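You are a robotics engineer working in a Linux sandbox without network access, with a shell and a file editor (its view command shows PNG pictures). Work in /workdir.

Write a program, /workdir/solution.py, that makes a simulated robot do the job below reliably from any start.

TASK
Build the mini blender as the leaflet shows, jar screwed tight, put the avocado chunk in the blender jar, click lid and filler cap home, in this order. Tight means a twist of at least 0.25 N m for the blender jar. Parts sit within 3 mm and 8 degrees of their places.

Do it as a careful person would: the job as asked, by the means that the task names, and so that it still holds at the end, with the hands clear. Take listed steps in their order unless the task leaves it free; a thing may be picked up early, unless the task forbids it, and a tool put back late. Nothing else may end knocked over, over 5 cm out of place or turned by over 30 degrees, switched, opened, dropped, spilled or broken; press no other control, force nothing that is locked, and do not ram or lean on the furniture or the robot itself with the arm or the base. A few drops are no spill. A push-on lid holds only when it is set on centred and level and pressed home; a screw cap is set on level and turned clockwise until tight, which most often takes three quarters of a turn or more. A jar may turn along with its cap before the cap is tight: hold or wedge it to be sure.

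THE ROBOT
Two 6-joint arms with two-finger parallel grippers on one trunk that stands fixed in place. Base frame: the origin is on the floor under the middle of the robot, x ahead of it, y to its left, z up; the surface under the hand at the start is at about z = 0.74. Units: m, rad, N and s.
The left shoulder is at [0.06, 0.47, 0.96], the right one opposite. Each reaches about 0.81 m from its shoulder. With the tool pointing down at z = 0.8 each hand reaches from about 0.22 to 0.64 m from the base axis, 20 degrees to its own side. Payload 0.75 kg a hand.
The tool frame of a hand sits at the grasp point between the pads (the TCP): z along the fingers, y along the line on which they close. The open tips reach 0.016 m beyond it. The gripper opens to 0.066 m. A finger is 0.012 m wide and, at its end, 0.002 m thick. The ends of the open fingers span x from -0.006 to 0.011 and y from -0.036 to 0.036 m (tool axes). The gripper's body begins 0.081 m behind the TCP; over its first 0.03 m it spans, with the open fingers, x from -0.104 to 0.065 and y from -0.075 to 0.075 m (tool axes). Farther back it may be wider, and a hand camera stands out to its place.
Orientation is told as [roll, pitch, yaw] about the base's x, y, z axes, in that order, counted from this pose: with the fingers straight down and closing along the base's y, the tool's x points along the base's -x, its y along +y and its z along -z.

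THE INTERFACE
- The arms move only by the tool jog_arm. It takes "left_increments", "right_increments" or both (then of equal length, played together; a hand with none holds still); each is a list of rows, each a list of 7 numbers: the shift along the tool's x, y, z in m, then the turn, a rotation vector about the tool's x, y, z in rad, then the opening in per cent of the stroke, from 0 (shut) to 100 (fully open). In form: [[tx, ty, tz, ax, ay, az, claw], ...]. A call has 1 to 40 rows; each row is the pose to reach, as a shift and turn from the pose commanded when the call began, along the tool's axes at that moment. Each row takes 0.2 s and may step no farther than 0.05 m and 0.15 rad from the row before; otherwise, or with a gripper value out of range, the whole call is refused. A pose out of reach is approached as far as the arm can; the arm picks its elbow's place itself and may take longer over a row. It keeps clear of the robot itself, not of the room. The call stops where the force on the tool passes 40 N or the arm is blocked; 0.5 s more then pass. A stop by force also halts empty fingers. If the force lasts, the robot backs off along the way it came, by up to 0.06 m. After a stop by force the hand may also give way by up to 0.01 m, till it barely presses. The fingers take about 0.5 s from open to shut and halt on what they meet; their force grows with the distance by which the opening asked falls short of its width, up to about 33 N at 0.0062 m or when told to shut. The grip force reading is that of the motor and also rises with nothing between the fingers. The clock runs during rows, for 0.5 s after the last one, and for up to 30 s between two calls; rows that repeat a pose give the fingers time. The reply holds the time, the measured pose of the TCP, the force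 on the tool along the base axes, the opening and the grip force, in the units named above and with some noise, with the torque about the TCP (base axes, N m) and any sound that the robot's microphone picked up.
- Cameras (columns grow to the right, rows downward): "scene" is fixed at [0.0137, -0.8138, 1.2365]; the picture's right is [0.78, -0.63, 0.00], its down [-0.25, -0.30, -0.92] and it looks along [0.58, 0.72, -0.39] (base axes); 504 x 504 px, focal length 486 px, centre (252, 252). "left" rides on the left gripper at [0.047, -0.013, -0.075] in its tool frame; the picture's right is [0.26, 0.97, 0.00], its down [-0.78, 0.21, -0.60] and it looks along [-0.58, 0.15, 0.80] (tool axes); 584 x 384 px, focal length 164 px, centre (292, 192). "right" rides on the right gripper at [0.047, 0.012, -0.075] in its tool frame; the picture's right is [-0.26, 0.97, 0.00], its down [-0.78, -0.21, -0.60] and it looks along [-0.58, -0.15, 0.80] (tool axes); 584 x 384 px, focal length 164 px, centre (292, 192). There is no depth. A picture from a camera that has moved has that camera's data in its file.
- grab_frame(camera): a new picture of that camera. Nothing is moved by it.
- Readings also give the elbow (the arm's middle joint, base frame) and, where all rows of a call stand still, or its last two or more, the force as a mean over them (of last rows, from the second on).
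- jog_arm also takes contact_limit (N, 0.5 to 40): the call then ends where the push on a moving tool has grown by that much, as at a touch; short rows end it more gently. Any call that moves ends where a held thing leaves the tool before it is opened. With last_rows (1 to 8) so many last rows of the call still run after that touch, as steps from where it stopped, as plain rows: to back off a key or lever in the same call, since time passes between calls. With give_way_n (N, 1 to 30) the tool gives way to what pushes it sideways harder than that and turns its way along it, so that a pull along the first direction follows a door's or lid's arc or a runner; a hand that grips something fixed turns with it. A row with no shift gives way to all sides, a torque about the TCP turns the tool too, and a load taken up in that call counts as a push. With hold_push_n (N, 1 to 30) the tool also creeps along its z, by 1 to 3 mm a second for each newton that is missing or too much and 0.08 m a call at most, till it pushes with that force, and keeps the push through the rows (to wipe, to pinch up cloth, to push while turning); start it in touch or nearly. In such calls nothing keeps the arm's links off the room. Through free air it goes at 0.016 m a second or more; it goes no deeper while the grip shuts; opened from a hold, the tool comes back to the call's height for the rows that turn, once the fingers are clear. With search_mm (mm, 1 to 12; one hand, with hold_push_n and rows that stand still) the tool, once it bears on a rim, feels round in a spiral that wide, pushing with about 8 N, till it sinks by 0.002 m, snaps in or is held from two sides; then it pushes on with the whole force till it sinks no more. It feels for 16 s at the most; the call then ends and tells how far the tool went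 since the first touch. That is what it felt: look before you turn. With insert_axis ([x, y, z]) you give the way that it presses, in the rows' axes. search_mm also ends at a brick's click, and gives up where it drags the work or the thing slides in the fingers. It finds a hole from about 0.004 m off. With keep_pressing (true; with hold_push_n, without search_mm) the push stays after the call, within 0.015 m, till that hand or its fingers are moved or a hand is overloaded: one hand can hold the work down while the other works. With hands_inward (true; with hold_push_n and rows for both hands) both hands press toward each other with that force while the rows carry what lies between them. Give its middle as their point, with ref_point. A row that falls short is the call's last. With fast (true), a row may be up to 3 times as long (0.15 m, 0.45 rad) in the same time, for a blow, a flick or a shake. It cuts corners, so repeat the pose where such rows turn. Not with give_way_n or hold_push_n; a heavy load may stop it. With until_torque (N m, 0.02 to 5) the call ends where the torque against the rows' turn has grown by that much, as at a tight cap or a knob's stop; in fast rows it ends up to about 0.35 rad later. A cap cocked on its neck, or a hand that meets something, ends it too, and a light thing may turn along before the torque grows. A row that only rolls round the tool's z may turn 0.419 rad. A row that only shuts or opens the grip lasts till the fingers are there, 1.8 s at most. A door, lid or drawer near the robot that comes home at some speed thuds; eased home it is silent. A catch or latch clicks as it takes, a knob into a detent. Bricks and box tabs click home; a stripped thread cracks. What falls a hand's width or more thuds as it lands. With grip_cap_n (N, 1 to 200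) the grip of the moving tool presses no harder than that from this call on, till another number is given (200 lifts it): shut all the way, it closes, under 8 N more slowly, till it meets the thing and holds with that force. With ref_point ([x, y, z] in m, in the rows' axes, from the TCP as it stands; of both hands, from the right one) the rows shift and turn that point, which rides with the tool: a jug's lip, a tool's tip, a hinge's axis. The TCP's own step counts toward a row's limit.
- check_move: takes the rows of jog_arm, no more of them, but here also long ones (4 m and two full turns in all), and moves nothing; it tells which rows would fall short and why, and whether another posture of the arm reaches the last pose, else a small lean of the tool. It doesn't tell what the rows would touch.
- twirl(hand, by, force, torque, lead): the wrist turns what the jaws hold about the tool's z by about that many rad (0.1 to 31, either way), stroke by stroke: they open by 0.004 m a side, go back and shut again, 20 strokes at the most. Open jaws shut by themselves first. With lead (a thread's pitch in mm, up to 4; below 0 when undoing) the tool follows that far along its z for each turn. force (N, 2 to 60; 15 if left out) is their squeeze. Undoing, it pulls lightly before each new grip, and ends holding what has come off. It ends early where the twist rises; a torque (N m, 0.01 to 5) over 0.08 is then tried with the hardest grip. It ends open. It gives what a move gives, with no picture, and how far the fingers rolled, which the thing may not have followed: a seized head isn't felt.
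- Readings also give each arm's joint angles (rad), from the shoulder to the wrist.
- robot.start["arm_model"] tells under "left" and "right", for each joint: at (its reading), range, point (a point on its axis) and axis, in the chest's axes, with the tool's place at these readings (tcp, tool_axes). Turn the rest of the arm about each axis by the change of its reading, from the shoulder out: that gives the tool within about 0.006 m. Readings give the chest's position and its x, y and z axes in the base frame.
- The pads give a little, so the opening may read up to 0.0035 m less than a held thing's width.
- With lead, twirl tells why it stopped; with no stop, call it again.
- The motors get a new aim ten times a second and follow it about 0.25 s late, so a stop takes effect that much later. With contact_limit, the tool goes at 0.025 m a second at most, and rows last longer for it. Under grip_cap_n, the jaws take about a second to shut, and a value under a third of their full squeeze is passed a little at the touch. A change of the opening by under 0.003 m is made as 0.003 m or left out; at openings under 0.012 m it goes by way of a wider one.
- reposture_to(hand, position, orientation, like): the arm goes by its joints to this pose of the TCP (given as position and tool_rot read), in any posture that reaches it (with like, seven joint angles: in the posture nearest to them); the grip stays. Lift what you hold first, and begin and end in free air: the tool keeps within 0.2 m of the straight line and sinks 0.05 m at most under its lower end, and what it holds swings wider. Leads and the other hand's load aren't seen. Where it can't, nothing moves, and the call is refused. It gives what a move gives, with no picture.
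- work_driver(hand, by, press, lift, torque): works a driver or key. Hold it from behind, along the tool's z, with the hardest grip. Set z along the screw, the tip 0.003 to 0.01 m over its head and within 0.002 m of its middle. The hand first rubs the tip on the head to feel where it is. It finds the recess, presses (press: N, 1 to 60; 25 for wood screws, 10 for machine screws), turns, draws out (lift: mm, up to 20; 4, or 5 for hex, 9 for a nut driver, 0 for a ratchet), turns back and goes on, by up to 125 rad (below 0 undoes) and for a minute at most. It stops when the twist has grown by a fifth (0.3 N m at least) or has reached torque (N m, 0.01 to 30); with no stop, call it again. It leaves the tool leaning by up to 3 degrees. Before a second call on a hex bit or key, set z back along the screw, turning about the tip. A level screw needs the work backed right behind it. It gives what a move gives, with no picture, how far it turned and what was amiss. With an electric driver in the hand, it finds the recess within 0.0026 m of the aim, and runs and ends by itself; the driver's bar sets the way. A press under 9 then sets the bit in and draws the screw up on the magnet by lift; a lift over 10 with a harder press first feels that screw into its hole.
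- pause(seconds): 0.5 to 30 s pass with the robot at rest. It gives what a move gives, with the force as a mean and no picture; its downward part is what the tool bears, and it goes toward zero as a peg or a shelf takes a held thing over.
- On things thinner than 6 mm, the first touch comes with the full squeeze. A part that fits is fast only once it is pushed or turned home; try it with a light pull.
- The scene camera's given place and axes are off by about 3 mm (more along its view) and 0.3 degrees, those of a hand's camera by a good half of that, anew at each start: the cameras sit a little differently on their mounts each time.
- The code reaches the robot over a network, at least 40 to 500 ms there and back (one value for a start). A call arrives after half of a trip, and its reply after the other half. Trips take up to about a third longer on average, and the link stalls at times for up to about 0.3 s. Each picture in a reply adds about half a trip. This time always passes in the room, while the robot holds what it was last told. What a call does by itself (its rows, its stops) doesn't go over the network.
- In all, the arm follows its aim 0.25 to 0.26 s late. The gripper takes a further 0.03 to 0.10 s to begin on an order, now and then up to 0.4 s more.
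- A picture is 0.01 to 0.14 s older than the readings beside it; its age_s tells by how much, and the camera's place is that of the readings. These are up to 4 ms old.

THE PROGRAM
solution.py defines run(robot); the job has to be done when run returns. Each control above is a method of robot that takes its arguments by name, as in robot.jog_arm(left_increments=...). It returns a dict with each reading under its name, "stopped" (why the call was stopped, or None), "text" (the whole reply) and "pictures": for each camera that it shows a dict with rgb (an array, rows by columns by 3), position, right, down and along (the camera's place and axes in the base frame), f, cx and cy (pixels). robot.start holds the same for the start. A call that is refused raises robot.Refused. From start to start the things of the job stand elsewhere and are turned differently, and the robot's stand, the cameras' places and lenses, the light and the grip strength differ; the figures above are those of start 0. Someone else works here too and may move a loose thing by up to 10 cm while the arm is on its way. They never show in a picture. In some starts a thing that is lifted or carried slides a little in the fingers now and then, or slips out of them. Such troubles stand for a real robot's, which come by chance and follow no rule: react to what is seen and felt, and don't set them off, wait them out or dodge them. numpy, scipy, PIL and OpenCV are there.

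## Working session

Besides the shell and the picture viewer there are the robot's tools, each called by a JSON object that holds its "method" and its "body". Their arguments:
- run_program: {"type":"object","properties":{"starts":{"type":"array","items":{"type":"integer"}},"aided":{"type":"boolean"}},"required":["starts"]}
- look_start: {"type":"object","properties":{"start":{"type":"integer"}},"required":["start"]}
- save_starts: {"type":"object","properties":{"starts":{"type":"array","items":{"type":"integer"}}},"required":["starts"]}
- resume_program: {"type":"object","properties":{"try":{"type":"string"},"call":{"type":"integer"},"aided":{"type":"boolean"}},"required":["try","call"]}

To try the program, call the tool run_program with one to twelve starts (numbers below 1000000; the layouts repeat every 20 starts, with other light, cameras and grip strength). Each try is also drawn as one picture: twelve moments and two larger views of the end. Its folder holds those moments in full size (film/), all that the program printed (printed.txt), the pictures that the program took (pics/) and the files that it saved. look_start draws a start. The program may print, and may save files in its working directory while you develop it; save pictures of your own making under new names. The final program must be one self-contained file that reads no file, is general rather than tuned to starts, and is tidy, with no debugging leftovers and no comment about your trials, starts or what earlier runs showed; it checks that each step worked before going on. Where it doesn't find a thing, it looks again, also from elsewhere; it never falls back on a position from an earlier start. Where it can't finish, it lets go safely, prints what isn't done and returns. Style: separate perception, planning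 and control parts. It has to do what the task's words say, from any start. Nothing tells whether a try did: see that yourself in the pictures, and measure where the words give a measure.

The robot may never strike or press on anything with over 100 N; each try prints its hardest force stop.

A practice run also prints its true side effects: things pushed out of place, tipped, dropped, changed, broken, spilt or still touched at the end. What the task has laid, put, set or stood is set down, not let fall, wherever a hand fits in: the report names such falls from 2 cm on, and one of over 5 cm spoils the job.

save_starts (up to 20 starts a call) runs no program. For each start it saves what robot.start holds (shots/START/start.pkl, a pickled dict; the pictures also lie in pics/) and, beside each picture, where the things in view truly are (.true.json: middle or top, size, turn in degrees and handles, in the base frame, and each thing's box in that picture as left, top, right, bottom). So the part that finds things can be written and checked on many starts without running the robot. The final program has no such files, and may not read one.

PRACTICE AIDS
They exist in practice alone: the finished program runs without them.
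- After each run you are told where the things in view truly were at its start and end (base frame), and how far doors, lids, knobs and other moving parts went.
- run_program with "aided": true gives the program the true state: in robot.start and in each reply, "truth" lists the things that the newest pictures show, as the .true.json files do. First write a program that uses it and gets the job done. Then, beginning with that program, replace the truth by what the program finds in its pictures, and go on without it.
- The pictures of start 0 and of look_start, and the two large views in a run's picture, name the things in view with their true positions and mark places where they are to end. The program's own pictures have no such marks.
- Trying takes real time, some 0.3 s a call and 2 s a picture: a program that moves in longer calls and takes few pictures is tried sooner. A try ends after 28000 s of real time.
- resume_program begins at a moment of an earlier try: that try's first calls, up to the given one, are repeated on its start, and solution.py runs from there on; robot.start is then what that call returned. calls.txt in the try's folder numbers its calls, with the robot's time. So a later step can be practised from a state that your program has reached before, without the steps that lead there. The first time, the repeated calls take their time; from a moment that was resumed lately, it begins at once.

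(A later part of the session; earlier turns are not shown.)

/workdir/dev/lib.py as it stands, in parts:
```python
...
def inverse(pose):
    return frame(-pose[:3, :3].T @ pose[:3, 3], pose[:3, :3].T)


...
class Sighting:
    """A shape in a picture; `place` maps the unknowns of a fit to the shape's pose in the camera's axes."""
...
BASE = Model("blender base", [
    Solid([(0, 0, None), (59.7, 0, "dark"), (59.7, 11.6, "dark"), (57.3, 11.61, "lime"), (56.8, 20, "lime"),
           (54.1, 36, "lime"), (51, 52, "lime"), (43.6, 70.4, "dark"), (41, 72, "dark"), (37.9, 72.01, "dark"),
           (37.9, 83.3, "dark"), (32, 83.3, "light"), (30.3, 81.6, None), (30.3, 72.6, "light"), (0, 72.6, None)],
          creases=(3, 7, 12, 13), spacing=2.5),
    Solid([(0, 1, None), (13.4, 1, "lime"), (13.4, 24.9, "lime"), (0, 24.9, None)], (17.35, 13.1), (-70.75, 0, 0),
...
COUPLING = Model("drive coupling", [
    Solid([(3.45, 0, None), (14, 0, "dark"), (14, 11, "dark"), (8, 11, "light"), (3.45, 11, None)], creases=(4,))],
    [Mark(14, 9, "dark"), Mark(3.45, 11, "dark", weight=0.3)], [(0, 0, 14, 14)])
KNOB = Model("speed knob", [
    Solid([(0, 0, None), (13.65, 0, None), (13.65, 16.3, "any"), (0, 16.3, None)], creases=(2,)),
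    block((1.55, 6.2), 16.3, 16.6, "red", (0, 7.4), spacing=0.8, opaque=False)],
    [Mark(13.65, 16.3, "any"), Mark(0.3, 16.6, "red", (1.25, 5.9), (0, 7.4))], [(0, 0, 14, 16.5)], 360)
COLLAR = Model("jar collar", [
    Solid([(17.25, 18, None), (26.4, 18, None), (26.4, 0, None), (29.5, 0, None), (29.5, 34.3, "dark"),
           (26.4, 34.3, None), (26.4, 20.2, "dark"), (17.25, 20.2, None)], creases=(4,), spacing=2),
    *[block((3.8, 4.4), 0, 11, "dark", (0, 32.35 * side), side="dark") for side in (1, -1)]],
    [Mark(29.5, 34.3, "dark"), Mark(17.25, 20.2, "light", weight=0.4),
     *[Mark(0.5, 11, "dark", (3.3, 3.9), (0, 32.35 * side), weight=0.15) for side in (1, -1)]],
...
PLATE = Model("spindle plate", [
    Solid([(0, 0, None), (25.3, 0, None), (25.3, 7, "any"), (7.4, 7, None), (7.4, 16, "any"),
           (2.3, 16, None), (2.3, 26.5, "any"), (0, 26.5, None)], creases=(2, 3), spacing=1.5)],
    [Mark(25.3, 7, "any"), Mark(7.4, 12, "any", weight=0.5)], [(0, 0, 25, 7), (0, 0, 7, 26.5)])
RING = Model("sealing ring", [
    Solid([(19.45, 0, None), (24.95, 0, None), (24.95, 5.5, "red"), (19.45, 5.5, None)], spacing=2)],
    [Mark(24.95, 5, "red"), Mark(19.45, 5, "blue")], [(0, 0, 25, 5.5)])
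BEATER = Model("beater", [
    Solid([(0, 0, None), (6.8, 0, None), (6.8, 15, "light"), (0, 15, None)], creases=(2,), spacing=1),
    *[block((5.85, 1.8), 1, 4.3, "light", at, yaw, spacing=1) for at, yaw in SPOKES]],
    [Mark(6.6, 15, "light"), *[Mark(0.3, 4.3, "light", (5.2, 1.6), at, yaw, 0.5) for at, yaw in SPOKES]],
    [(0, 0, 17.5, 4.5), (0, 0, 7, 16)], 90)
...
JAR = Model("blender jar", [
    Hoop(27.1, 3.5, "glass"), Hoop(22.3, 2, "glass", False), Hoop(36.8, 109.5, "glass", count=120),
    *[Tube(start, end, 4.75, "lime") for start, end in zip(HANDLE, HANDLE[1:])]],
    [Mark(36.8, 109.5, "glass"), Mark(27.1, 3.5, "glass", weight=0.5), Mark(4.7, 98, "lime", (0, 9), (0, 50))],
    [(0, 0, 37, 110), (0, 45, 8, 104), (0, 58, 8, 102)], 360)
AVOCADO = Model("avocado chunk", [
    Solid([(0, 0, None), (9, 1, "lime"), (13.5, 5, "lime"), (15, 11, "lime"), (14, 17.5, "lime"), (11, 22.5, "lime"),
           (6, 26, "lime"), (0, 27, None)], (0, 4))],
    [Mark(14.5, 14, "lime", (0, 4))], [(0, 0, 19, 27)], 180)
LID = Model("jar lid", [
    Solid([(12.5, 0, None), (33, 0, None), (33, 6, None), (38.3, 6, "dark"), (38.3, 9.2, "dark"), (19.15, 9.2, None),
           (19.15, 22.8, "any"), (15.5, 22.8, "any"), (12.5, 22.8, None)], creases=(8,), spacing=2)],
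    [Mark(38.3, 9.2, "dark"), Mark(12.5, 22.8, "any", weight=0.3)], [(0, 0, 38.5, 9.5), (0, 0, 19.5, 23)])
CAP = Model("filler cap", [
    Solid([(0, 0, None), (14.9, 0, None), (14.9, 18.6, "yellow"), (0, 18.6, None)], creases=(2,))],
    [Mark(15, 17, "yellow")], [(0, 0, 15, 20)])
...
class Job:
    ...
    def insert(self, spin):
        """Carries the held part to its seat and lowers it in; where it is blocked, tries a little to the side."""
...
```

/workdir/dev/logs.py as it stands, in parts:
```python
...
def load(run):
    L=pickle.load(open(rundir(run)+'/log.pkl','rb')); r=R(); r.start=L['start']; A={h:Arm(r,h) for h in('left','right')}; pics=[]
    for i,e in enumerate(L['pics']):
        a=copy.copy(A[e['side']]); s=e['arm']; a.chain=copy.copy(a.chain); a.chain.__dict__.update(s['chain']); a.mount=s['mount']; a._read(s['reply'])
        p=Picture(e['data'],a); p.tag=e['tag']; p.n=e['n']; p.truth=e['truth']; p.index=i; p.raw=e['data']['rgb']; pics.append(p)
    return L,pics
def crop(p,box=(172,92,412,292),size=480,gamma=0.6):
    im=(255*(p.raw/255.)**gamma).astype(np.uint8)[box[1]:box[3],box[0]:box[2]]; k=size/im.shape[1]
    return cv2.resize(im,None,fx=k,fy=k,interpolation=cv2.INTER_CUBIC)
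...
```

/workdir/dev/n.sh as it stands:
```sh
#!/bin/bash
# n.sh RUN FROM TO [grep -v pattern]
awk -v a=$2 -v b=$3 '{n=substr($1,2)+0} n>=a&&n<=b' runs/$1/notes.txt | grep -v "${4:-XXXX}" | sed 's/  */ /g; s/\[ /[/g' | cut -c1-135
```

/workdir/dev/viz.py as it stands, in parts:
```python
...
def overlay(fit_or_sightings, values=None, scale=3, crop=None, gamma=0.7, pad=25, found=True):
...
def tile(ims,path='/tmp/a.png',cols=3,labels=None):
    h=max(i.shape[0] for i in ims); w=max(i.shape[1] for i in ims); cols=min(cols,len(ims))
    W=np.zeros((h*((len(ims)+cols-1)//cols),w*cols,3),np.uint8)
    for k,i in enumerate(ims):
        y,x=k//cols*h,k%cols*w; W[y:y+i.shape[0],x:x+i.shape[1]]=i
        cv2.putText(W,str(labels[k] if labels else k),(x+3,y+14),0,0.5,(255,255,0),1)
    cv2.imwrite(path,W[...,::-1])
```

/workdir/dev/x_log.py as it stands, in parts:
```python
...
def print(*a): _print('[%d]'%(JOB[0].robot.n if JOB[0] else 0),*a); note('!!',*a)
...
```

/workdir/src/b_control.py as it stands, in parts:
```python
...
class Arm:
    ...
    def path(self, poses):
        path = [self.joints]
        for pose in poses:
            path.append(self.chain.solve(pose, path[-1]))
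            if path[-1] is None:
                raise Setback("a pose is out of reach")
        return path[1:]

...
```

View /workdir/runs/027_start4/film.png

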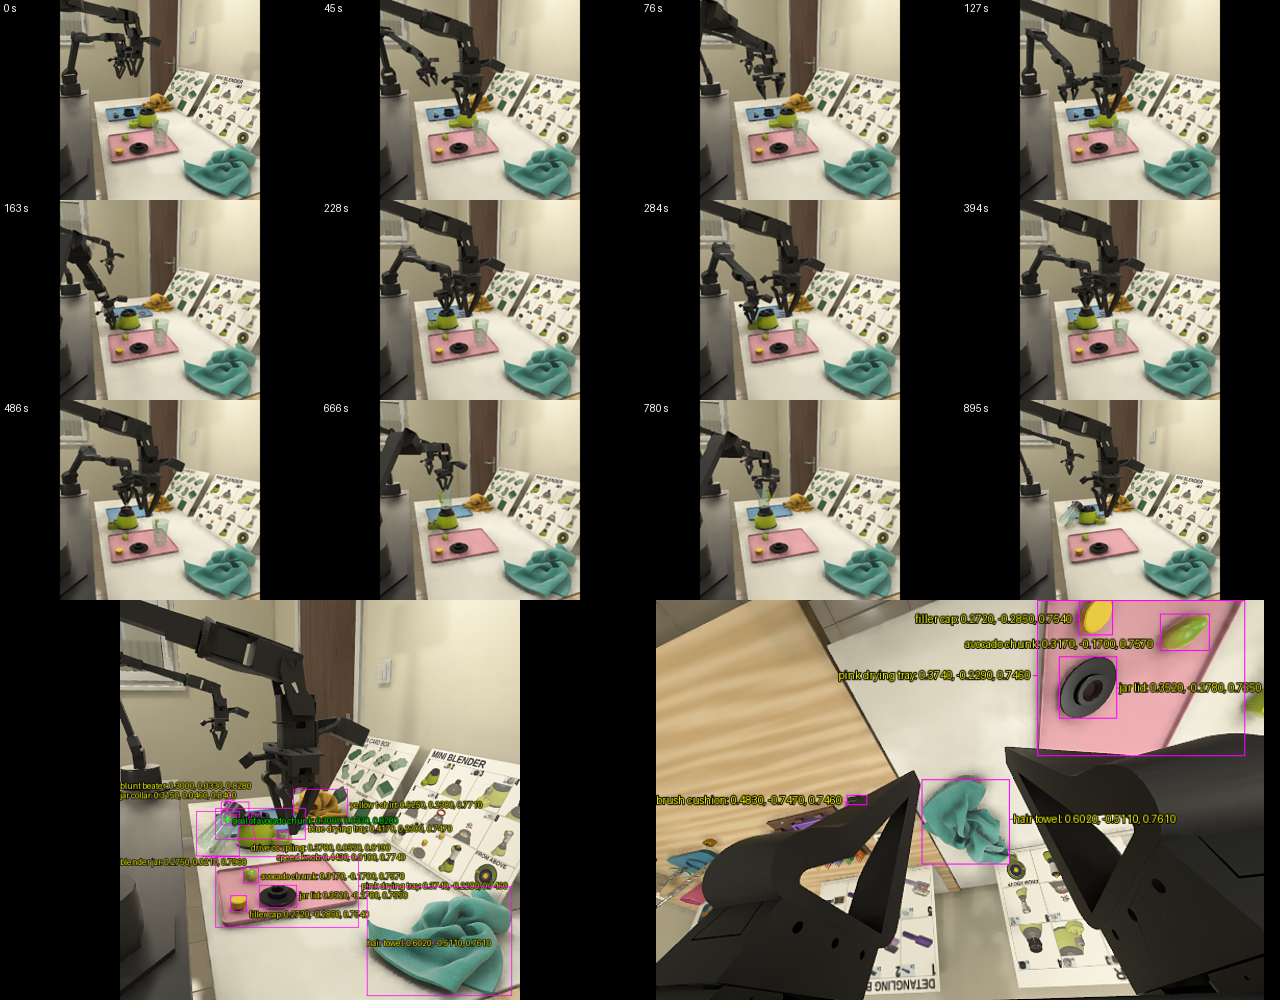

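```bash
cd /workdir && dev/n.sh 027_start4 340 480 "press\|held" | awk '/Screw/{f=1} f' | head -24; python3 - <<'E'
import sys; sys.path.insert(0,'dev')
from logs import *
for run in ('027_start2','027_start4'):
    L,pics=load(run); k=0; out=[]
    for c in L['calls']:
        if c[1].startswith('Screw') and 'time_s' in c[4]:
            r=c[4]; s='right' if 'right_increments' in c[3] else 'left'
            out.append('%d:%s q%.2f T%.2f F%.0f z%.1f w%.0f'%(c[0],s[0],r[s+'_joint angles'][6],r[s+'_torque'][2],r[s+'_wrist_force'][2],1000*r[s+'_position'][2]-740,1000*r[s+'_gripper_width']))
    print(run,' | '.join(out[8:75:1] if run[-1]=='2' else out[40:75]))
E
```

```text
[376] ===== Screw the jar tight t=620
[380] stack #62 blender jar 0.61 0.64 [0. 0.2 0.3] on [0.3 0.1 103.1] err [1.5 1.6 1.8] -0 tilt 0/0
[389] lower [0.9 0.5 4.8] F13 w51.2
[422] lower [0.9 0.6 2.5] F8 w51.4
[432] MOVED mini blender base [0.335, -0.011, 0.782] -> [0.332, -0.001, 0.782] yaw -93.0 -117.0 tilt 0
[433] MOVED mini blender base [0.332, -0.001, 0.782] -> [0.336, 0.007, 0.782] yaw -117.0 -139.0 tilt 0
[434] MOVED mini blender base [0.336, 0.007, 0.782] -> [0.344, 0.013, 0.782] yaw -139.0 -163.0 tilt 0
[449] lower [1.2 -1.3 13.6] F9 w52.5
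[457] MOVED mini blender base [0.344, 0.013, 0.782] -> [0.341, 0.017, 0.782] yaw -163.0 -177.0 tilt 0
[458] MOVED mini blender base [0.341, 0.017, 0.782] -> [0.339, 0.023, 0.782] yaw -177.0 169.0 tilt 0
[459] MOVED mini blender base [0.339, 0.023, 0.782] -> [0.339, 0.03, 0.782] yaw 169.0 157.0 tilt 0
[460] MOVED mini blender base [0.339, 0.03, 0.782] -> [0.344, 0.039, 0.782] yaw 157.0 140.0 tilt 0
[461] MOVED mini blender base [0.344, 0.039, 0.782] -> [0.358, 0.043, 0.782] yaw 140.0 118.0 tilt 0
[479] lower [-1.7 -4.2 -32.6] F1 w52.5
[479] !! Screw the jar tight: the fingers find no hold in the jar.
027_start2 350:r q-2.51 T-0.02 F0 z224.1 w52 | 351:r q-2.51 T0.01 F-1 z225.6 w52 | 352:r q-2.51 T0.00 F0 z221.8 w52 | 353:r q-2.51 T0.02 F1 z214.9 w52 | 354:r q-2.51 T0.05 F-0 z214.8 w52 | 355:r q-2.51 T0.03 F9 z213.9 w51 | 356:r q-2.50 T0.01 F12 z213.9 w51 | 357:r q-2.51 T0.02 F14 z213.8 w51 | 358:r q-2.06 T0.08 F12 z213.3 w51 | 359:r q-1.61 T0.08 F12 z213.0 w51 | 360:r q-1.16 T0.07 F12 z212.5 w51 | 361:r q-0.72 T0.03 F13 z212.4 w51 | 362:r q-0.26 T0.05 F12 z211.9 w51 | 363:r q0.18 T0.05 F14 z211.5 w51 | 364:r q0.63 T0.10 F18 z211.2 w51 | 365:r q1.07 T0.05 F16 z211.1 w51 | 366:r q1.52 T0.07 F16 z210.8 w51 | 367:r q1.67 T0.04 F16 z210.5 w51 | 368:r q1.83 T0.04 F12 z210.4 w51 | 369:r q1.98 T0.07 F12 z210.3 w51 | 370:r q2.13 T0.07 F11 z210.2 w51 | 371:r q2.28 T0.04 F13 z210.0 w51 | 372:r q2.28 T0.01 F-2 z210.0 w51 | 373:r q2.28 T0.02 F1 z210.1 w42 | 374:r q2.28 T0.00 F-2 z233.9 w42 | 375:r q2.28 T0.02 F-1 z234.2 w52 | 376:r q-1.60 T-0.02 F0 z235.1 w52 | 377:r q-2.50 T0.01 F-1 z232.1 w52 | 378:r q-2.50 T0.03 F-1 z233.8 w52 | 379:r q-2.51 T-0.01 F-1 z229.6 w52 | 380:r q-2.50 T0.01 F-2 z235.6 w52 | 381:r q-2.51 T-0.01 F-0 z230.7 w52 | 382:r q-2.51 T-0.02 F-1 z230.8 w52 | 383:r q-2.51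 T0.03 F-1 z231.3 w52 | 384:r q-2.51 T0.00 F2 z226.4 w52 | 385:r q-2.51 T0.03 F1 z224.6 w52 | 386:r q-2.51 T-0.04 F1 z218.6 w52 | 387:r q-2.51 T0.01 F1 z215.2 w52 | 388:r q-2.51 T0.01 F2 z213.1 w52 | 389:r q-2.51 T-0.03 F11 z211.0 w51 | 390:r q-2.51 T-0.01 F11 z211.0 w51 | 391:r q-2.51 T-0.01 F12 z210.9 w51 | 392:r q-2.07 T0.06 F12 z210.5 w51 | 393:r q-1.61 T0.04 F12 z209.8 w51 | 394:r q-1.16 T0.02 F10 z209.8 w51 | 395:r q-0.71 T0.07 F12 z209.2 w51 | 396:r q-0.27 T0.07 F15 z209.0 w51 | 397:r q0.18 T0.04 F12 z208.8 w51 | 398:r q0.62 T0.12 F12 z208.6 w50 | 399:r q1.06 T0.18 F13 z207.3 w50 | 400:r q1.45 T0.74 F15 z207.5 w49 | 401:r q1.87 T0.99 F14 z207.3 w49 | 402:r q2.38 T0.47 F12 z207.1 w50 | 403:r q2.38 T-0.03 F-2 z207.1 w50 | 404:r q2.38 T-0.01 F0 z207.3 w43 | 405:r q2.38 T0.00 F-2 z230.3 w43 | 406:r q2.38 T-0.01 F-2 z230.9 w52 | 407:r q-1.50 T0.01 F-2 z232.8 w52 | 408:r q-2.51 T-0.01 F0 z235.5 w52 | 409:r q-2.51 T0.00 F1 z230.8 w52 | 410:r q-2.50 T0.01 F-1 z234.9 w52 | 411:r q-2.50 T0.00 F1 z229.9 w52 | 412:r q-2.50 T-0.01 F-0 z237.1 w52 | 413:r q-2.50 T0.01 F-1 z234.4 w52 | 414:r q-2.50 T0.00 F2 z233.1 w52 | 415:r q-2.50 T-0.03 F2 z227.2 w52 | 416:r q-2.50 T-0.01 F0 z224.2 w52
027_start4 418:r q-2.50 T0.00 F2 z221.5 w52 | 419:r q-2.50 T-0.03 F1 z216.5 w52 | 420:r q-2.50 T0.00 F5 z213.7 w52 | 421:r q-2.50 T-0.01 F0 z213.3 w51 | 422:r q-2.50 T0.02 F8 z213.2 w51 | 423:r q-2.50 T0.02 F12 z213.0 w51 | 424:r q-2.06 T0.03 F12 z212.6 w51 | 425:r q-1.61 T0.07 F17 z211.9 w51 | 426:r q-1.16 T0.03 F16 z211.7 w51 | 427:r q-0.71 T0.07 F13 z211.3 w51 | 428:r q-0.26 T0.06 F14 z210.9 w51 | 429:r q0.19 T0.06 F14 z210.6 w50 | 430:r q0.63 T0.14 F15 z210.4 w50 | 431:r q0.99 T0.89 F16 z208.8 w50 | 432:r q1.45 T0.86 F16 z208.7 w50 | 433:r q1.88 T0.96 F15 z208.7 w50 | 434:r q2.35 T0.83 F16 z209.0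 w49 | 435:r q2.35 T0.05 F5 z209.0 w49 | 436:r q2.35 T0.03 F-2 z209.4 w42 | 437:r q2.35 T-0.01 F-2 z231.2 w42 | 438:r q2.35 T0.01 F1 z229.0 w52 | 439:r q-1.51 T-0.03 F1 z237.7 w52 | 440:r q-2.50 T-0.02 F-1 z241.0 w52 | 441:r q-2.50 T-0.01 F1 z234.7 w52 | 442:r q-2.50 T0.01 F-0 z241.0 w52 | 443:r q-2.50 T0.04 F1 z235.8 w52 | 444:r q-2.50 T0.01 F1 z233.0 w52 | 445:r q-2.50 T0.03 F0 z229.6 w52 | 446:r q-2.50 T-0.03 F4 z224.0 w52 | 447:r q-2.50 T0.01 F3 z224.2 w52 | 448:r q-2.50 T-0.06 F15 z224.3 w53 | 449:r q-2.50 T0.00 F8 z224.2 w52 | 450:r q-2.50 T-0.01 F13 z223.7 w52 | 451:r q-2.10 T0.49 F13 z223.5 w52 | 452:r q-1.62 T0.25 F14 z224.1 w52
```

```bash
cd /workdir && echo "--7"; dev/n.sh 027_start7 125 150 "MOVED [js]\|press"; echo "--1"; dev/n.sh 027_start1 238 290 "press"; dev/n.sh 027_start1 329 481 "press\|stack" | head -70
```

```text
--7
[125] unsettled [0.6 -0.8 4.6]
[127] held #28 0.78 [3.5 0.6 1.7] [0.2 -0.4 0. ] w28.6 
[132] held #29 0.78 [1. -0.1 0.7] [-0. 0.9 0. ] w28.4 err [12.9 -8.3 2.9] -13 tilt 0/3
[132] stack #29 blender base 0.76 0.76 [-0.2 0.1 0.3] on [0. 0. 0.] err [7. -6.3 2.6] -1 tilt 0/0
[134] held #30 0.75 [1. -0.1 0.6] [-0. 0.9 0. ] w28.4 err [12.8 -7.5 2.8] -13 tilt 0/3
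[134] stack #30 blender base 0.80 0.80 [-0. 0.2 0.1] on [0. 0. 0.] err [7. -6.1 2.7] -0 tilt 0/0
[140] unsettled [0.1 -1.4 1.2]
[143] lower [0.7 -2.5 8.9] F11 w28.4
[145] held #31 0.85 [1. -0.1 0.6] [-0. 0.7 0. ] w28.4 err [12.4 -8.3 3.5] -13 tilt 1/2
[145] stack #31 blender base 0.77 0.77 [0.3 0.1 -0. ] on [0. 0. 0.] err [7.3 -6. 2.7] -0 tilt 0/0
--1
[238] held #44 0.96 [-0.5 0. 1.7] [-0. -1.7 0.1] w29.9 err [-2.6 1.4 1.3] tilt 0/0
[238] stack #44 jar collar 0.75 0.57 [-0. 0.2 0.1] on [-0.4 -0.4 72. ] err [-2.5 1.3 1.6] -4 tilt 0/0
[240] held #45 0.98 [0.8 0. -1.4] [-0. 1.7 0. ] w29.9 err [-2.3 1.4 -0.9] tilt 0/2
[240] stack #45 jar collar 0.74 0.46 [0. -0.2 0.1] on [-0.3 -0.2 72. ] err [-2.3 1.3 1.6] -3 tilt 0/0
[246] unsettled [0.5 -1.2 2.4]
[253] lower [0.2 -0.4 -0.7] F12 w30.2
[259] stack #46 sealing ring 0.79 0.99 [-0.1 0. -0.4] on [-0.2 -0.6 92.5] err [-2.3 1.1 0.8] tilt 3/0
[259] ===== Fit the beater t=432
[259] plan left tilt 3 roll 0 room 111 [195.]
[263] see #47 beater 0.89 [0.2 0.7 0.3] err [0.2 2.7 0.3] 0 tilt 0/0
[273] held #48 0.77 [0.7 0.3 -1.6] [-0.7 -0.3 0.1] w12.5 
[277] held #49 0.12 [1.3 0. -0.3] [-0. 0.3 0.9] w12.2 err [-1.8 1.6 5.3] -2 tilt 0/1
[277] stack #49 spindle plate 0.73 0.71 [0. 0.2 0.3] on [-0.4 -0.1 86.5] err [-2.6 1.8 0.6] tilt 0/0
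[279] held #50 0.44 [2.1 -0.1 0.7] [-0. -0.7 -0.3] w12.2 err [-2.3 1.2 4.8] -1 tilt 0/1
[279] stack #50 spindle plate 0.74 0.73 [0.1 -0.1 0.1] on [0.4 -0. 86.5] err [-1.7 1.8 0.8] tilt 0/0
[285] unsettled [0.1 0.1 0.4]
[287] lower [-0.3 0.9 8.8] F11 w12.2
[289] held #51 0.57 [-0.1 -0.1 0.1] [-0. -1.6 -1.4] w12.2 err [-3.9 3.5 3.7] -1 tilt 0/6
[289] stack #51 spindle plate 0.64 0.58 [0.1 -0.3 0.1] on [0.6 0.1 86.5] err [-3.2 3.6 -3.1] tilt 0/6
[329] lower [-0.4 0.2 7.4] F12 w12.2
[329] !! Fit the beater: it does not go in.
[334] lower [2. -2. 25.4] F11 w12.2
[339] plan left tilt 3 roll 0 room 110 [195.]
[343] see #56 beater 0.32 [4.4 -3.4 0.2] err [4.9 -0.8 -21.1] 3 tilt 0/0
[351] unsettled [2. -1.4 3.4]
[352] MOVED blunt beater [0.313, 0.275, 0.773] -> [0.317, 0.272, 0.77] yaw 128.0 128.0 tilt 2
[352] stopped: stopped in row 6 (left hand): the force on the tool passed its limit at 41 N (the readings are from after the stop); the
[352] heard: snap
[354] stopped: stopped in row 2 (left hand): the force on the tool passed its limit at 43 N (the readings are from after the stop); the
[356] stopped: stopped in row 2 (left hand): the force on the tool passed its limit at 40 N (the readings are from after the stop); the
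[358] stopped: stopped in row 2 (left hand): the force on the tool passed its limit at 40 N (the readings are from after the stop); the
[360] unsettled [9.2 -6. 15.4]
[361] MOVED blunt beater [0.32, 0.27, 0.77] -> [0.319, 0.266, 0.771] yaw 128.0 128.0 tilt 4
[361] stopped: stopped in row 1 (left hand): the force on the tool passed its limit at 44 N (the readings are from after the stop); the
[363] !! Fit the beater: the fingers missed it.
[365] plan left tilt 3 roll -0 room 106 [195.]
[370] see #57 beater 0.25 [2.9 1.6 0.1] err [1.8 8.7 -17. ] 6 tilt 0/1
[370] FIND beater
[375] plan left tilt 3 roll 0 room 102 [195.]
[378] see #60 beater 0.33 [2. -1.3 0.1] err [2. -1.3 0.1] -10 tilt 0/1
[384] held #61 0.39 [1.8 -0. 1.7] [-0.1 0.6 0.6] w12.8 
[388] held #62 0.29 [1.2 0. 0.2] [0. -0.6 -0. ] w12.8 err [2.2 0.3 -0.2] -10 tilt 0/1
[390] held #63 0.29 [-0.6 -0. -0.1] [-0. 0.6 -0.2] w12.8 err [1.4 0.3 -0.4] -9 tilt 0/1
[396] unsettled [-0.1 -0.1 1.4]
[398] lower [-0. -0.1 13. ] F10 w12.5
[400] held #64 0.31 [-1.3 -0. 0.1] [-0. 2.1 -0.4] w12.5 err [1.3 0.6 -0.3] -8 tilt 0/4
[405] lower [-0.5 0.5 11.8] F12 w12.5
[407] held #65 0.34 [0.1 -0. 0.5] [-0. 1.6 0.3] w12.5 err [2.3 -1.2 -1.3] -7 tilt 0/8
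[413] unsettled [0.6 -1.3 1.3]
[416] lower [2.1 -0. 11.6] F11 w12.5
[418] held #66 0.36 [-0.1 -0. 0.3] [-0. 1.9 -0. ] w12.5 err [1.9 -0.6 -0.5] -6 tilt 1/8
[424] lower [-3. 4.1 1.3] F8 w12.5
[438] unsettled [-0.5 -0.2 1.7]
[442] lower [0.8 -1.6 -0.6] F10 w5.2
[446] stopped: stopped in row 3 (left hand): the force on the tool passed its limit at 41 N (the readings are from after the stop); the
[448] stopped: stopped in row 4 (left hand): the force on the tool passed its limit at 46 N (the readings are from after the stop); the
[450] stopped: stopped in row 5 (left hand): the force on the tool passed its limit at 49 N (the readings are from after the stop); the
[457] ===== Fit the blender jar t=685
[457] plan right tilt 5 roll -6 room 77 [15.]
[461] see #68 blender jar 0.83 [-4.5 2.1 0.1] err [2.5 -2.9 0.1] -1 tilt 0/0
[467] held #69 0.84 [1.4 0.9 -1.7] [-0.5 -0.6 -1.3] w2.3 
[469] held #70 0.76 [0.3 -0.9 0.4] [0.7 -0.3 -2.2] w2.3 err [3.4 -2.1 1.4] -3 tilt 0/1
[469] held #70 0.72 [0.7 -0. -0.6] [-0. 0.2 0.3] w2.3 err [3.4 -2.9 0.9] -0 tilt 1/1
[472] held #71 0.52 [5.7 -0. 2.3] [-0. 0.5 -1.5] w1.4 err [6.3 -0.5 3.2] -5 tilt 1/5
[473] !! Fit the blender jar: it slipped out of the fingers.
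[474] MOVED blender jar [0.357, 0.003, 0.922] -> [0.355, 0.004, 0.898] yaw -70.0 -68.0 tilt 0
[476] !! Fit the blender jar: no arm can both take it and fit it.
[478] !! Fit the blender jar: no arm can both take it and fit it.
[480] ===== Clear the hands t=726
[481] !! Not done: Fit the blender jar; Screw the jar tight; Put the avocado chunk in; Fit the jar lid; Fit the filler cap.
[481] cpu 23
```

```bash
cd /workdir && echo "--6"; dev/n.sh 027_start6 188 300 "press"; echo "--9"; dev/n.sh 027_start9 66 100 "press"; dev/n.sh 027_start9 130 345 "press\|held\|stack.*base" | awk '/===== Fit the spindle/{f=1} f'
```

```text
--6
[191] stack #36 jar collar 0.69 0.56 [-0.3 -0. -0.1] on [0.1 -1. 72.6] err [0.4 0.3 1.2] -3 tilt 4/0
[191] ===== Fit the spindle plate t=347
[191] plan left tilt 0 roll 0 room 47 [345.]
[194] see #37 spindle plate 0.94 [0. 0.2 -0.1] err [0. 0.2 -0.1] tilt 0/0
[200] held #38 0.89 [0. 0.1 0.4] [-0.4 -0.8 -0. ] w13.6 
[202] stopped: stopped in row 5 (left hand): the held thing left the tool; the commanded pose is now the measured one
[203] !! Fit the spindle plate: it slipped out of the fingers.
[206] plan left tilt 0 roll 0 room 47 [345.]
[210] see #39 spindle plate 0.95 [-0.8 -2.7 -0.4] err [0.1 0.4 -0.4] tilt 0/0
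[220] held #40 0.88 [0.3 0. 0.7] [-0.2 -0.6 -0. ] w13.6 
[224] held #41 0.82 [0.4 -0.1 -0.2] [0. 0.1 0. ] w13.6 err [1.1 0.3 -0.2] tilt 0/0
[224] stack #41 jar collar 0.71 0.33 [-0.1 0.3 -0.2] on [-1.1 0.8 72. ] err [-1.4 2.6 0.4] -6 tilt 1/0
[226] held #42 0.89 [0.2 0. -0.1] [0. 0.2 0. ] w13.6 err [1.3 -0.1 -0.6] tilt 0/0
[226] stack #42 jar collar 0.66 0.27 [0.1 -0.3 -0.2] on [-0.8 0.9 72. ] err [-1.1 2.6 0.1] -6 tilt 1/0
[234] lower [-0.5 -0.4 12.7] F7 w13.6
[236] held #43 0.83 [2. -0. -0.3] [0. 6.5 -0.1] w13.6 err [0.5 -0.5 -0.5] tilt 0/9
[236] stack #43 jar collar 0.76 0.60 [0.1 -0.1 0.3] on [0.3 -0.2 72. ] err [1.4 0.1 0.5] -3 tilt 1/0
[247] lower [0.3 -0.5 -0.4] F13 w13.6
[253] stack #44 spindle plate 0.70 0.98 [0.2 -0.2 0.3] on [1.5 -0.2 86.2] err [0.9 0.9 -0.6] tilt 0/0
[253] ===== Fit the sealing ring t=437
[253] plan left tilt 0 roll 0 room 87 [330.]
[256] see #45 sealing ring 1.00 [0.2 0.6 -0. ] err [0.2 0.6 -0. ] tilt 0/0
[265] unsettled [-0.4 -0.2 -0.8]
[267] held #46 0.96 [1.2 -0.3 0.8] [-0.4 0.4 -0. ] w30.4 
[272] held #47 0.98 [-0.1 0. 0.7] [0. -0.3 0. ] w30.4 err [1.5 -0.4 -0.5] tilt 0/0
[272] stack #47 jar collar 0.73 0.50 [-0.4 0.4 -0.1] on [0.3 -0.5 72. ] err [0.5 0.9 0.7] -1 tilt 0/0
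[274] held #48 0.98 [0.1 -0. 0.1] [-0. 0.6 0. ] w30.4 err [1.5 -0.3 -0.7] tilt 0/0
[274] stack #48 jar collar 0.70 0.62 [0.3 -0.2 -0.3] on [0.3 -0.9 72. ] err [0.9 0.3 0.4] -1 tilt 0/0
[283] lower [0.3 0.3 -0.3] F11 w30.8
[289] stack #49 sealing ring 0.70 1.00 [-0.3 -0. 0. ] on [0.2 -0. 91.8] err [0.5 0.1 -0.8] tilt 1/0
[289] ===== Fit the beater t=489
[289] plan left tilt 0 roll 0 room 264 [240.]
[293] see #50 beater 0.79 [-0.1 -0.7 -0.1] err [-0.1 -0.7 -0.1] 0 tilt 0/0
--9
[66] stack #21 blender base 0.82 0.82 [2.1 1.8 0.5] on [0. 0. 0.] err [2.6 0.1 1.4] 1 tilt 0/0
[66] plan left tilt 0 roll 0 room 13 [345.]
[70] see #22 drive coupling 0.98 [1. -1.3 0.4] err [1. -1.3 0.4] tilt 0/0
[75] held #23 0.69 [-1.1 0.1 1.3] [0.4 -0.7 0. ] w21.6 
[79] held #24 0.50 [-0.4 -0. 0.4] [0. -0.4 0. ] w21.6 err [1.7 -0. 1.6] tilt 0/0
[79] stack #24 blender base 0.77 0.77 [-1. -0. 0.2] on [0. 0. 0.] err [1.6 0.1 1.5] 1 tilt 0/0
[81] held #25 0.33 [-0.8 0.1 -3.1] [0. -0.9 -0. ] w25.3 err [2. -0.1 1.5] tilt 0/0
[81] stack #25 blender base 0.77 0.77 [0.1 -0.1 0.1] on [0. 0. 0.] err [1.8 -0. 1.7] 1 tilt 0/0
[85] lower [0.7 -0.1 8.3] F10 w26.0
[87] held #26 0.33 [-1.9 0. -1.5] [0. 1.3 0. ] w26.0 err [2. -0.5 4.4] tilt 0/1
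[87] stack #26 blender base 0.75 0.75 [-0. 0.3 -0.1] on [0. 0. 0.] err [1.8 -1.1 1.6] -0 tilt 0/0
[96] lower [-0.1 -1.3 9.6] F10 w26.0
[98] held #27 0.09 [-0.1 0. -0.3] [0. 0.2 0. ] w26.0 err [2.9 -2.7 5.1] tilt 0/4
[98] stack #27 blender base 0.76 0.76 [-1.1 3. 0.3] on [0. 0. 0.] err [1.6 -0.6 1.9] 1 tilt 0/0
[262] ===== Fit the spindle plate t=400
[262] plan left tilt 0 roll 0 room 48 [345.]
[265] see #46 spindle plate 0.94 [-0.2 0.3 0.1] err [-0.2 0.3 0.1] tilt 0/0
[274] stack #48 jar collar 0.74 0.52 [0.1 0.1 0.1] on [0. -0.2 72. ] err [1.7 -0.7 2.3] -2 tilt 1/0
[276] stack #49 jar collar 0.70 0.56 [-0. -0.2 -0.1] on [0. -0. 72.] err [1.6 -0.8 2.2] -2 tilt 1/0
[282] unsettled [0.2 -0.5 0.5]
[290] lower [0.7 -0.7 3.8] F12 w13.4
[292] stack #50 jar collar 0.72 0.57 [-0.1 -0. 0.1] on [0.2 -0.3 72. ] err [1.8 -0.1 2.3] -2 tilt 0/0
[298] unsettled [0.6 -0.6 3.3]
[307] lower [-0. 0.1 0.9] F11 w13.4
[313] stack #51 spindle plate 0.72 0.89 [0.2 0. 0.1] on [1. -0.6 85.9] err [1.9 -0.3 0.9] tilt 1/0
[313] ===== Fit the sealing ring t=466
[313] plan left tilt 0 roll 0 room 87 [330.]
[316] see #52 sealing ring 1.00 [0.4 0.6 0.1] err [0.4 0.6 0.1] tilt 0/0
[329] stack #54 jar collar 0.76 0.68 [-0.2 -0. -0.2] on [0.5 -0.4 72. ] err [1.2 -0.2 2.3] -1 tilt 0/0
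[331] stack #55 jar collar 0.72 0.63 [-0. -0.1 -0.1] on [0.5 -0.5 72. ] err [1.2 -0.4 2.3] -1 tilt 0/0
[337] unsettled [0.4 0.2 0.2]
[344] lower [-0.3 -0.4 -2.5] F11 w30.2
```

```bash
cd /workdir && echo "--6"; dev/n.sh 027_start6 298 335 "press"; echo "--9"; dev/n.sh 027_start9 350 395 "press"; python3 - <<'E'
import sys; sys.path.insert(0,'dev')
from logs import *
ims=[];lab=[]
for run,idx in (('027_start1',(48,49,50)),('027_start6',(51,52,53)),('027_start9',(58,59,60))):
    L,pics=load(run)
    for i in idx: ims.append(crop(pics[i],(232,92,352,212),420,0.8)); lab.append('%s %d %s'%(run[-1],i,pics[i].tag))
tile(ims,labels=lab)
E
```

```text
--6
[301] held #51 0.55 [1.2 -0.2 0.1] [0.3 0.2 0.4] w12.4 
[305] held #52 0.31 [1.8 -0.1 1. ] [-0. -0.6 0.2] w12.4 err [1.7 -0.5 4.4] 3 tilt 0/1
[305] stack #52 spindle plate 0.70 0.79 [0.1 0. 0. ] on [0.6 -0.2 86.5] err [-0. 0.9 -0.6] tilt 0/0
[307] held #53 0.42 [0.1 -0.1 -0.1] [-0. 0.9 1.1] w12.4 err [-0.4 0.8 3.2] 2 tilt 0/1
[307] stack #53 spindle plate 0.68 0.80 [0. 0. -0.1] on [0.3 -0.3 86.5] err [-0.3 0.8 -0.6] tilt 0/0
[313] unsettled [-1.1 0. -0.1]
[316] lower [-0.4 -0.4 9.5] F9 w12.4
[318] held #54 0.40 [0.3 -0.1 0.2] [-0. 1.1 -0.2] w12.4 err [-0.1 0.3 3.3] 2 tilt 0/4
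[318] stack #54 spindle plate 0.61 0.63 [0.1 -0.1 -0. ] on [0.7 -0. 86.5] err [0.1 1. -5.7] tilt 0/0
[325] lower [-0.7 -0.9 9.4] F10 w12.4
[327] held #55 0.45 [0.3 -0.1 -0. ] [-0. 0.7 -0.1] w12.4 err [0.2 0. 3.9] 3 tilt 0/4
[327] stack #55 spindle plate 0.65 0.75 [-0. 0. 0.2] on [1.2 0.2 86.6] err [0.8 0.1 -4.4] tilt 0/0
[333] unsettled [-0.4 0.4 -0.2]
--9
[350] stack #56 sealing ring 0.73 0.94 [0. 0.2 0.1] on [0.1 -1.5 91.5] err [1.9 0.1 0.8] tilt 1/0
[350] ===== Fit the beater t=512
[350] plan left tilt 0 roll 0 room 226 [135.]
[354] see #57 beater 0.87 [-1. -0.4 0. ] err [-1. -0.4 0. ] -0 tilt 0/0
[360] held #58 0.64 [-0. 0.1 0.8] [0.7 1.4 -0.1] w12.5 
[364] held #59 0.38 [0.5 -0. 0.9] [0. 0.1 -0.5] w12.5 err [1.5 1. 1.5] 1 tilt 0/0
[364] stack #59 spindle plate 0.70 0.83 [-0.1 -0.2 -0. ] on [0.4 -0.7 86.5] err [1.1 0.7 1.3] tilt 1/0
[366] held #60 0.45 [-0.1 0.1 -1.5] [0. 0.4 1.2] w12.5 err [1.5 0.7 0.7] 1 tilt 1/1
[366] stack #60 spindle plate 0.67 0.71 [0.1 0.1 -0.2] on [0.1 -0.5 86.5] err [0.9 0.8 1.1] tilt 1/0
[372] unsettled [-0.2 0.2 1.3]
[376] lower [0.3 0.2 6.7] F10 w12.5
[378] held #61 0.45 [-0.7 0. -0.2] [0. -1.7 0.4] w12.5 err [1.5 0.9 2.8] -1 tilt 0/4
[378] stack #61 spindle plate 0.64 0.67 [-0.1 -0. 0.1] on [0.9 -0. 86.5] err [1.7 0.3 -3.9] tilt 1/0
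[386] lower [-1.1 0.8 6.4] F12 w12.5
[388] held #62 0.38 [-0.5 -0. -0.2] [-0. -0.2 0.6] w12.5 err [1.8 0.8 2.9] -1 tilt 0/5
[388] stack #62 spindle plate 0.65 0.49 [0. 0.2 -0.1] on [0.3 0.1 86.5] err [1.2 0.6 -6.9] tilt 1/1
[392] lower [0.5 0.1 6.7] F12 w12.5
[394] held #63 0.39 [-0.4 -0. -0.1] [-0. -0.1 0.5] w12.5 err [1.6 0.5 2.3] -1 tilt 0/5
[394] stack #63 spindle plate 0.68 0.64 [0.1 -0. 0.1] on [0.5 0.2 86.5] err [1.5 0.6 -7.9] tilt 1/0
```

View /tmp/a.png

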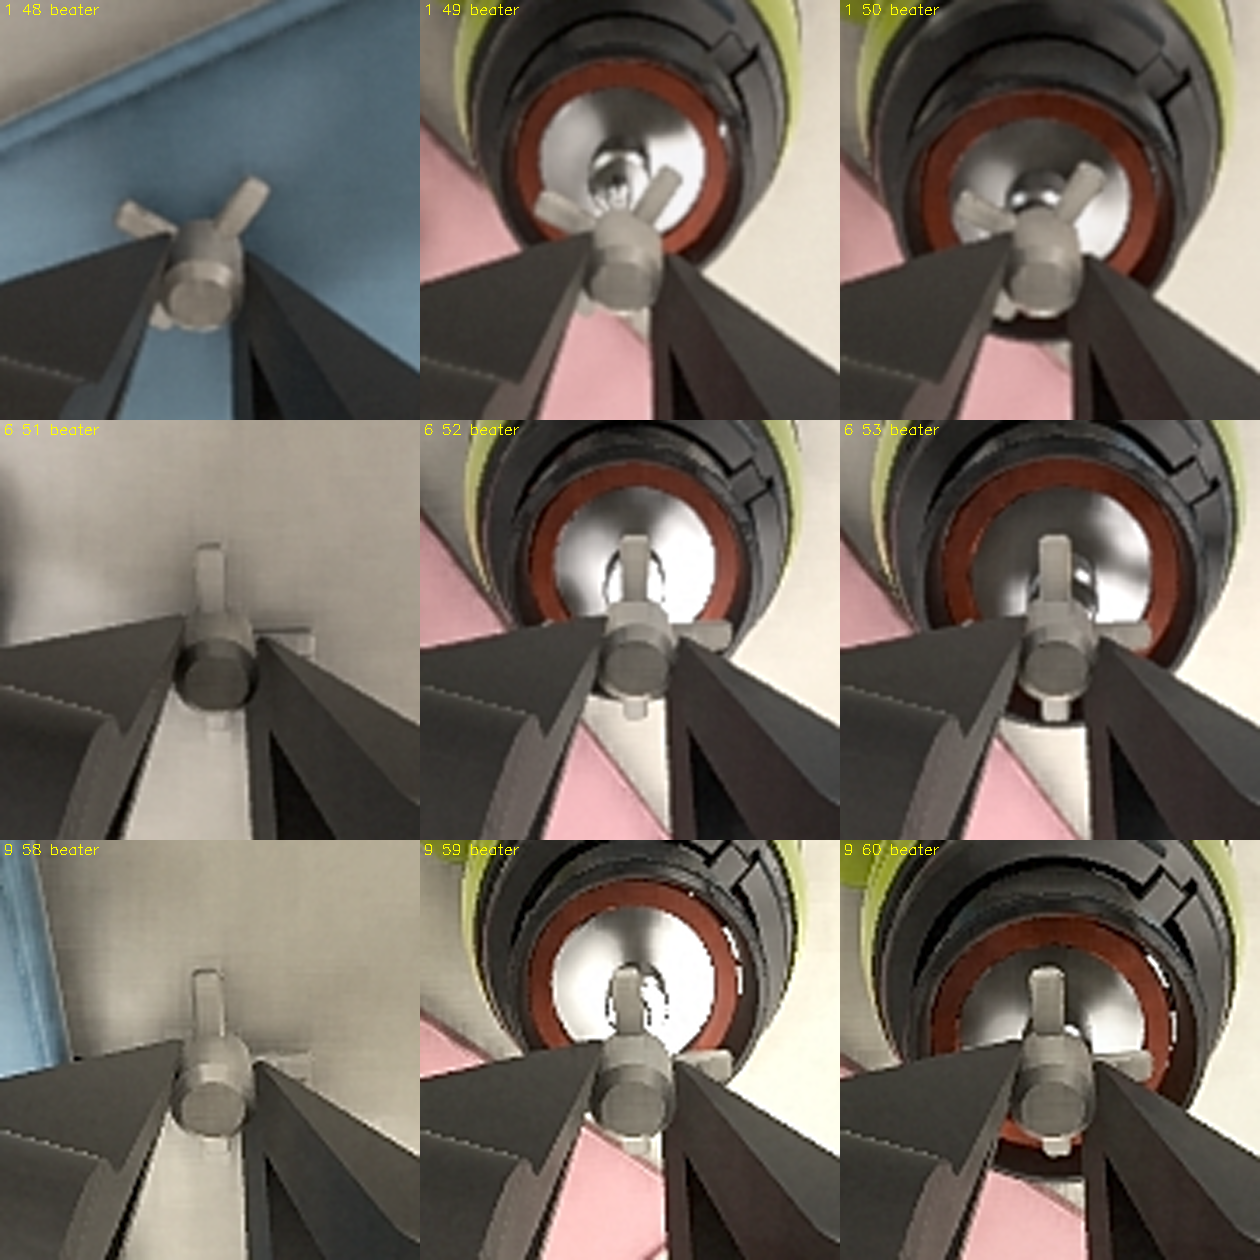

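```bash
cd /workdir && cat > /tmp/h.py <<'E'
import sys; sys.path.insert(0,'dev')
from logs import *
M={m.name:m for m in (COUPLING,KNOB,COLLAR,PLATE,RING,BEATER,JAR,AVOCADO,LID,CAP,BASE)}
ims=[];lab=[]
for run,idx,box in (('027_start9',(23,24,25,26),(222,82,362,222)),('027_start9',(58,60),(242,102,342,202)),('027_start1',(48,50),(242,102,342,202))):
    L,pics=load(run); h=L['pics'][idx[0]+1]['hold']; 
    for i in idx:
        p=pics[i]; view=inverse(p.arm.mount); s=Sighting(p,M[h[0]].shape,lambda v: view@h[1])
        ims+=overlay([s],None,scale=400,crop=box,gamma=0.6); lab.append('%s %d w%.1f'%(run[-1],i,1000*p.width))
tile(ims,cols=4,labels=lab)
E
python3 /tmp/h.py
```

```text
(no output)
```

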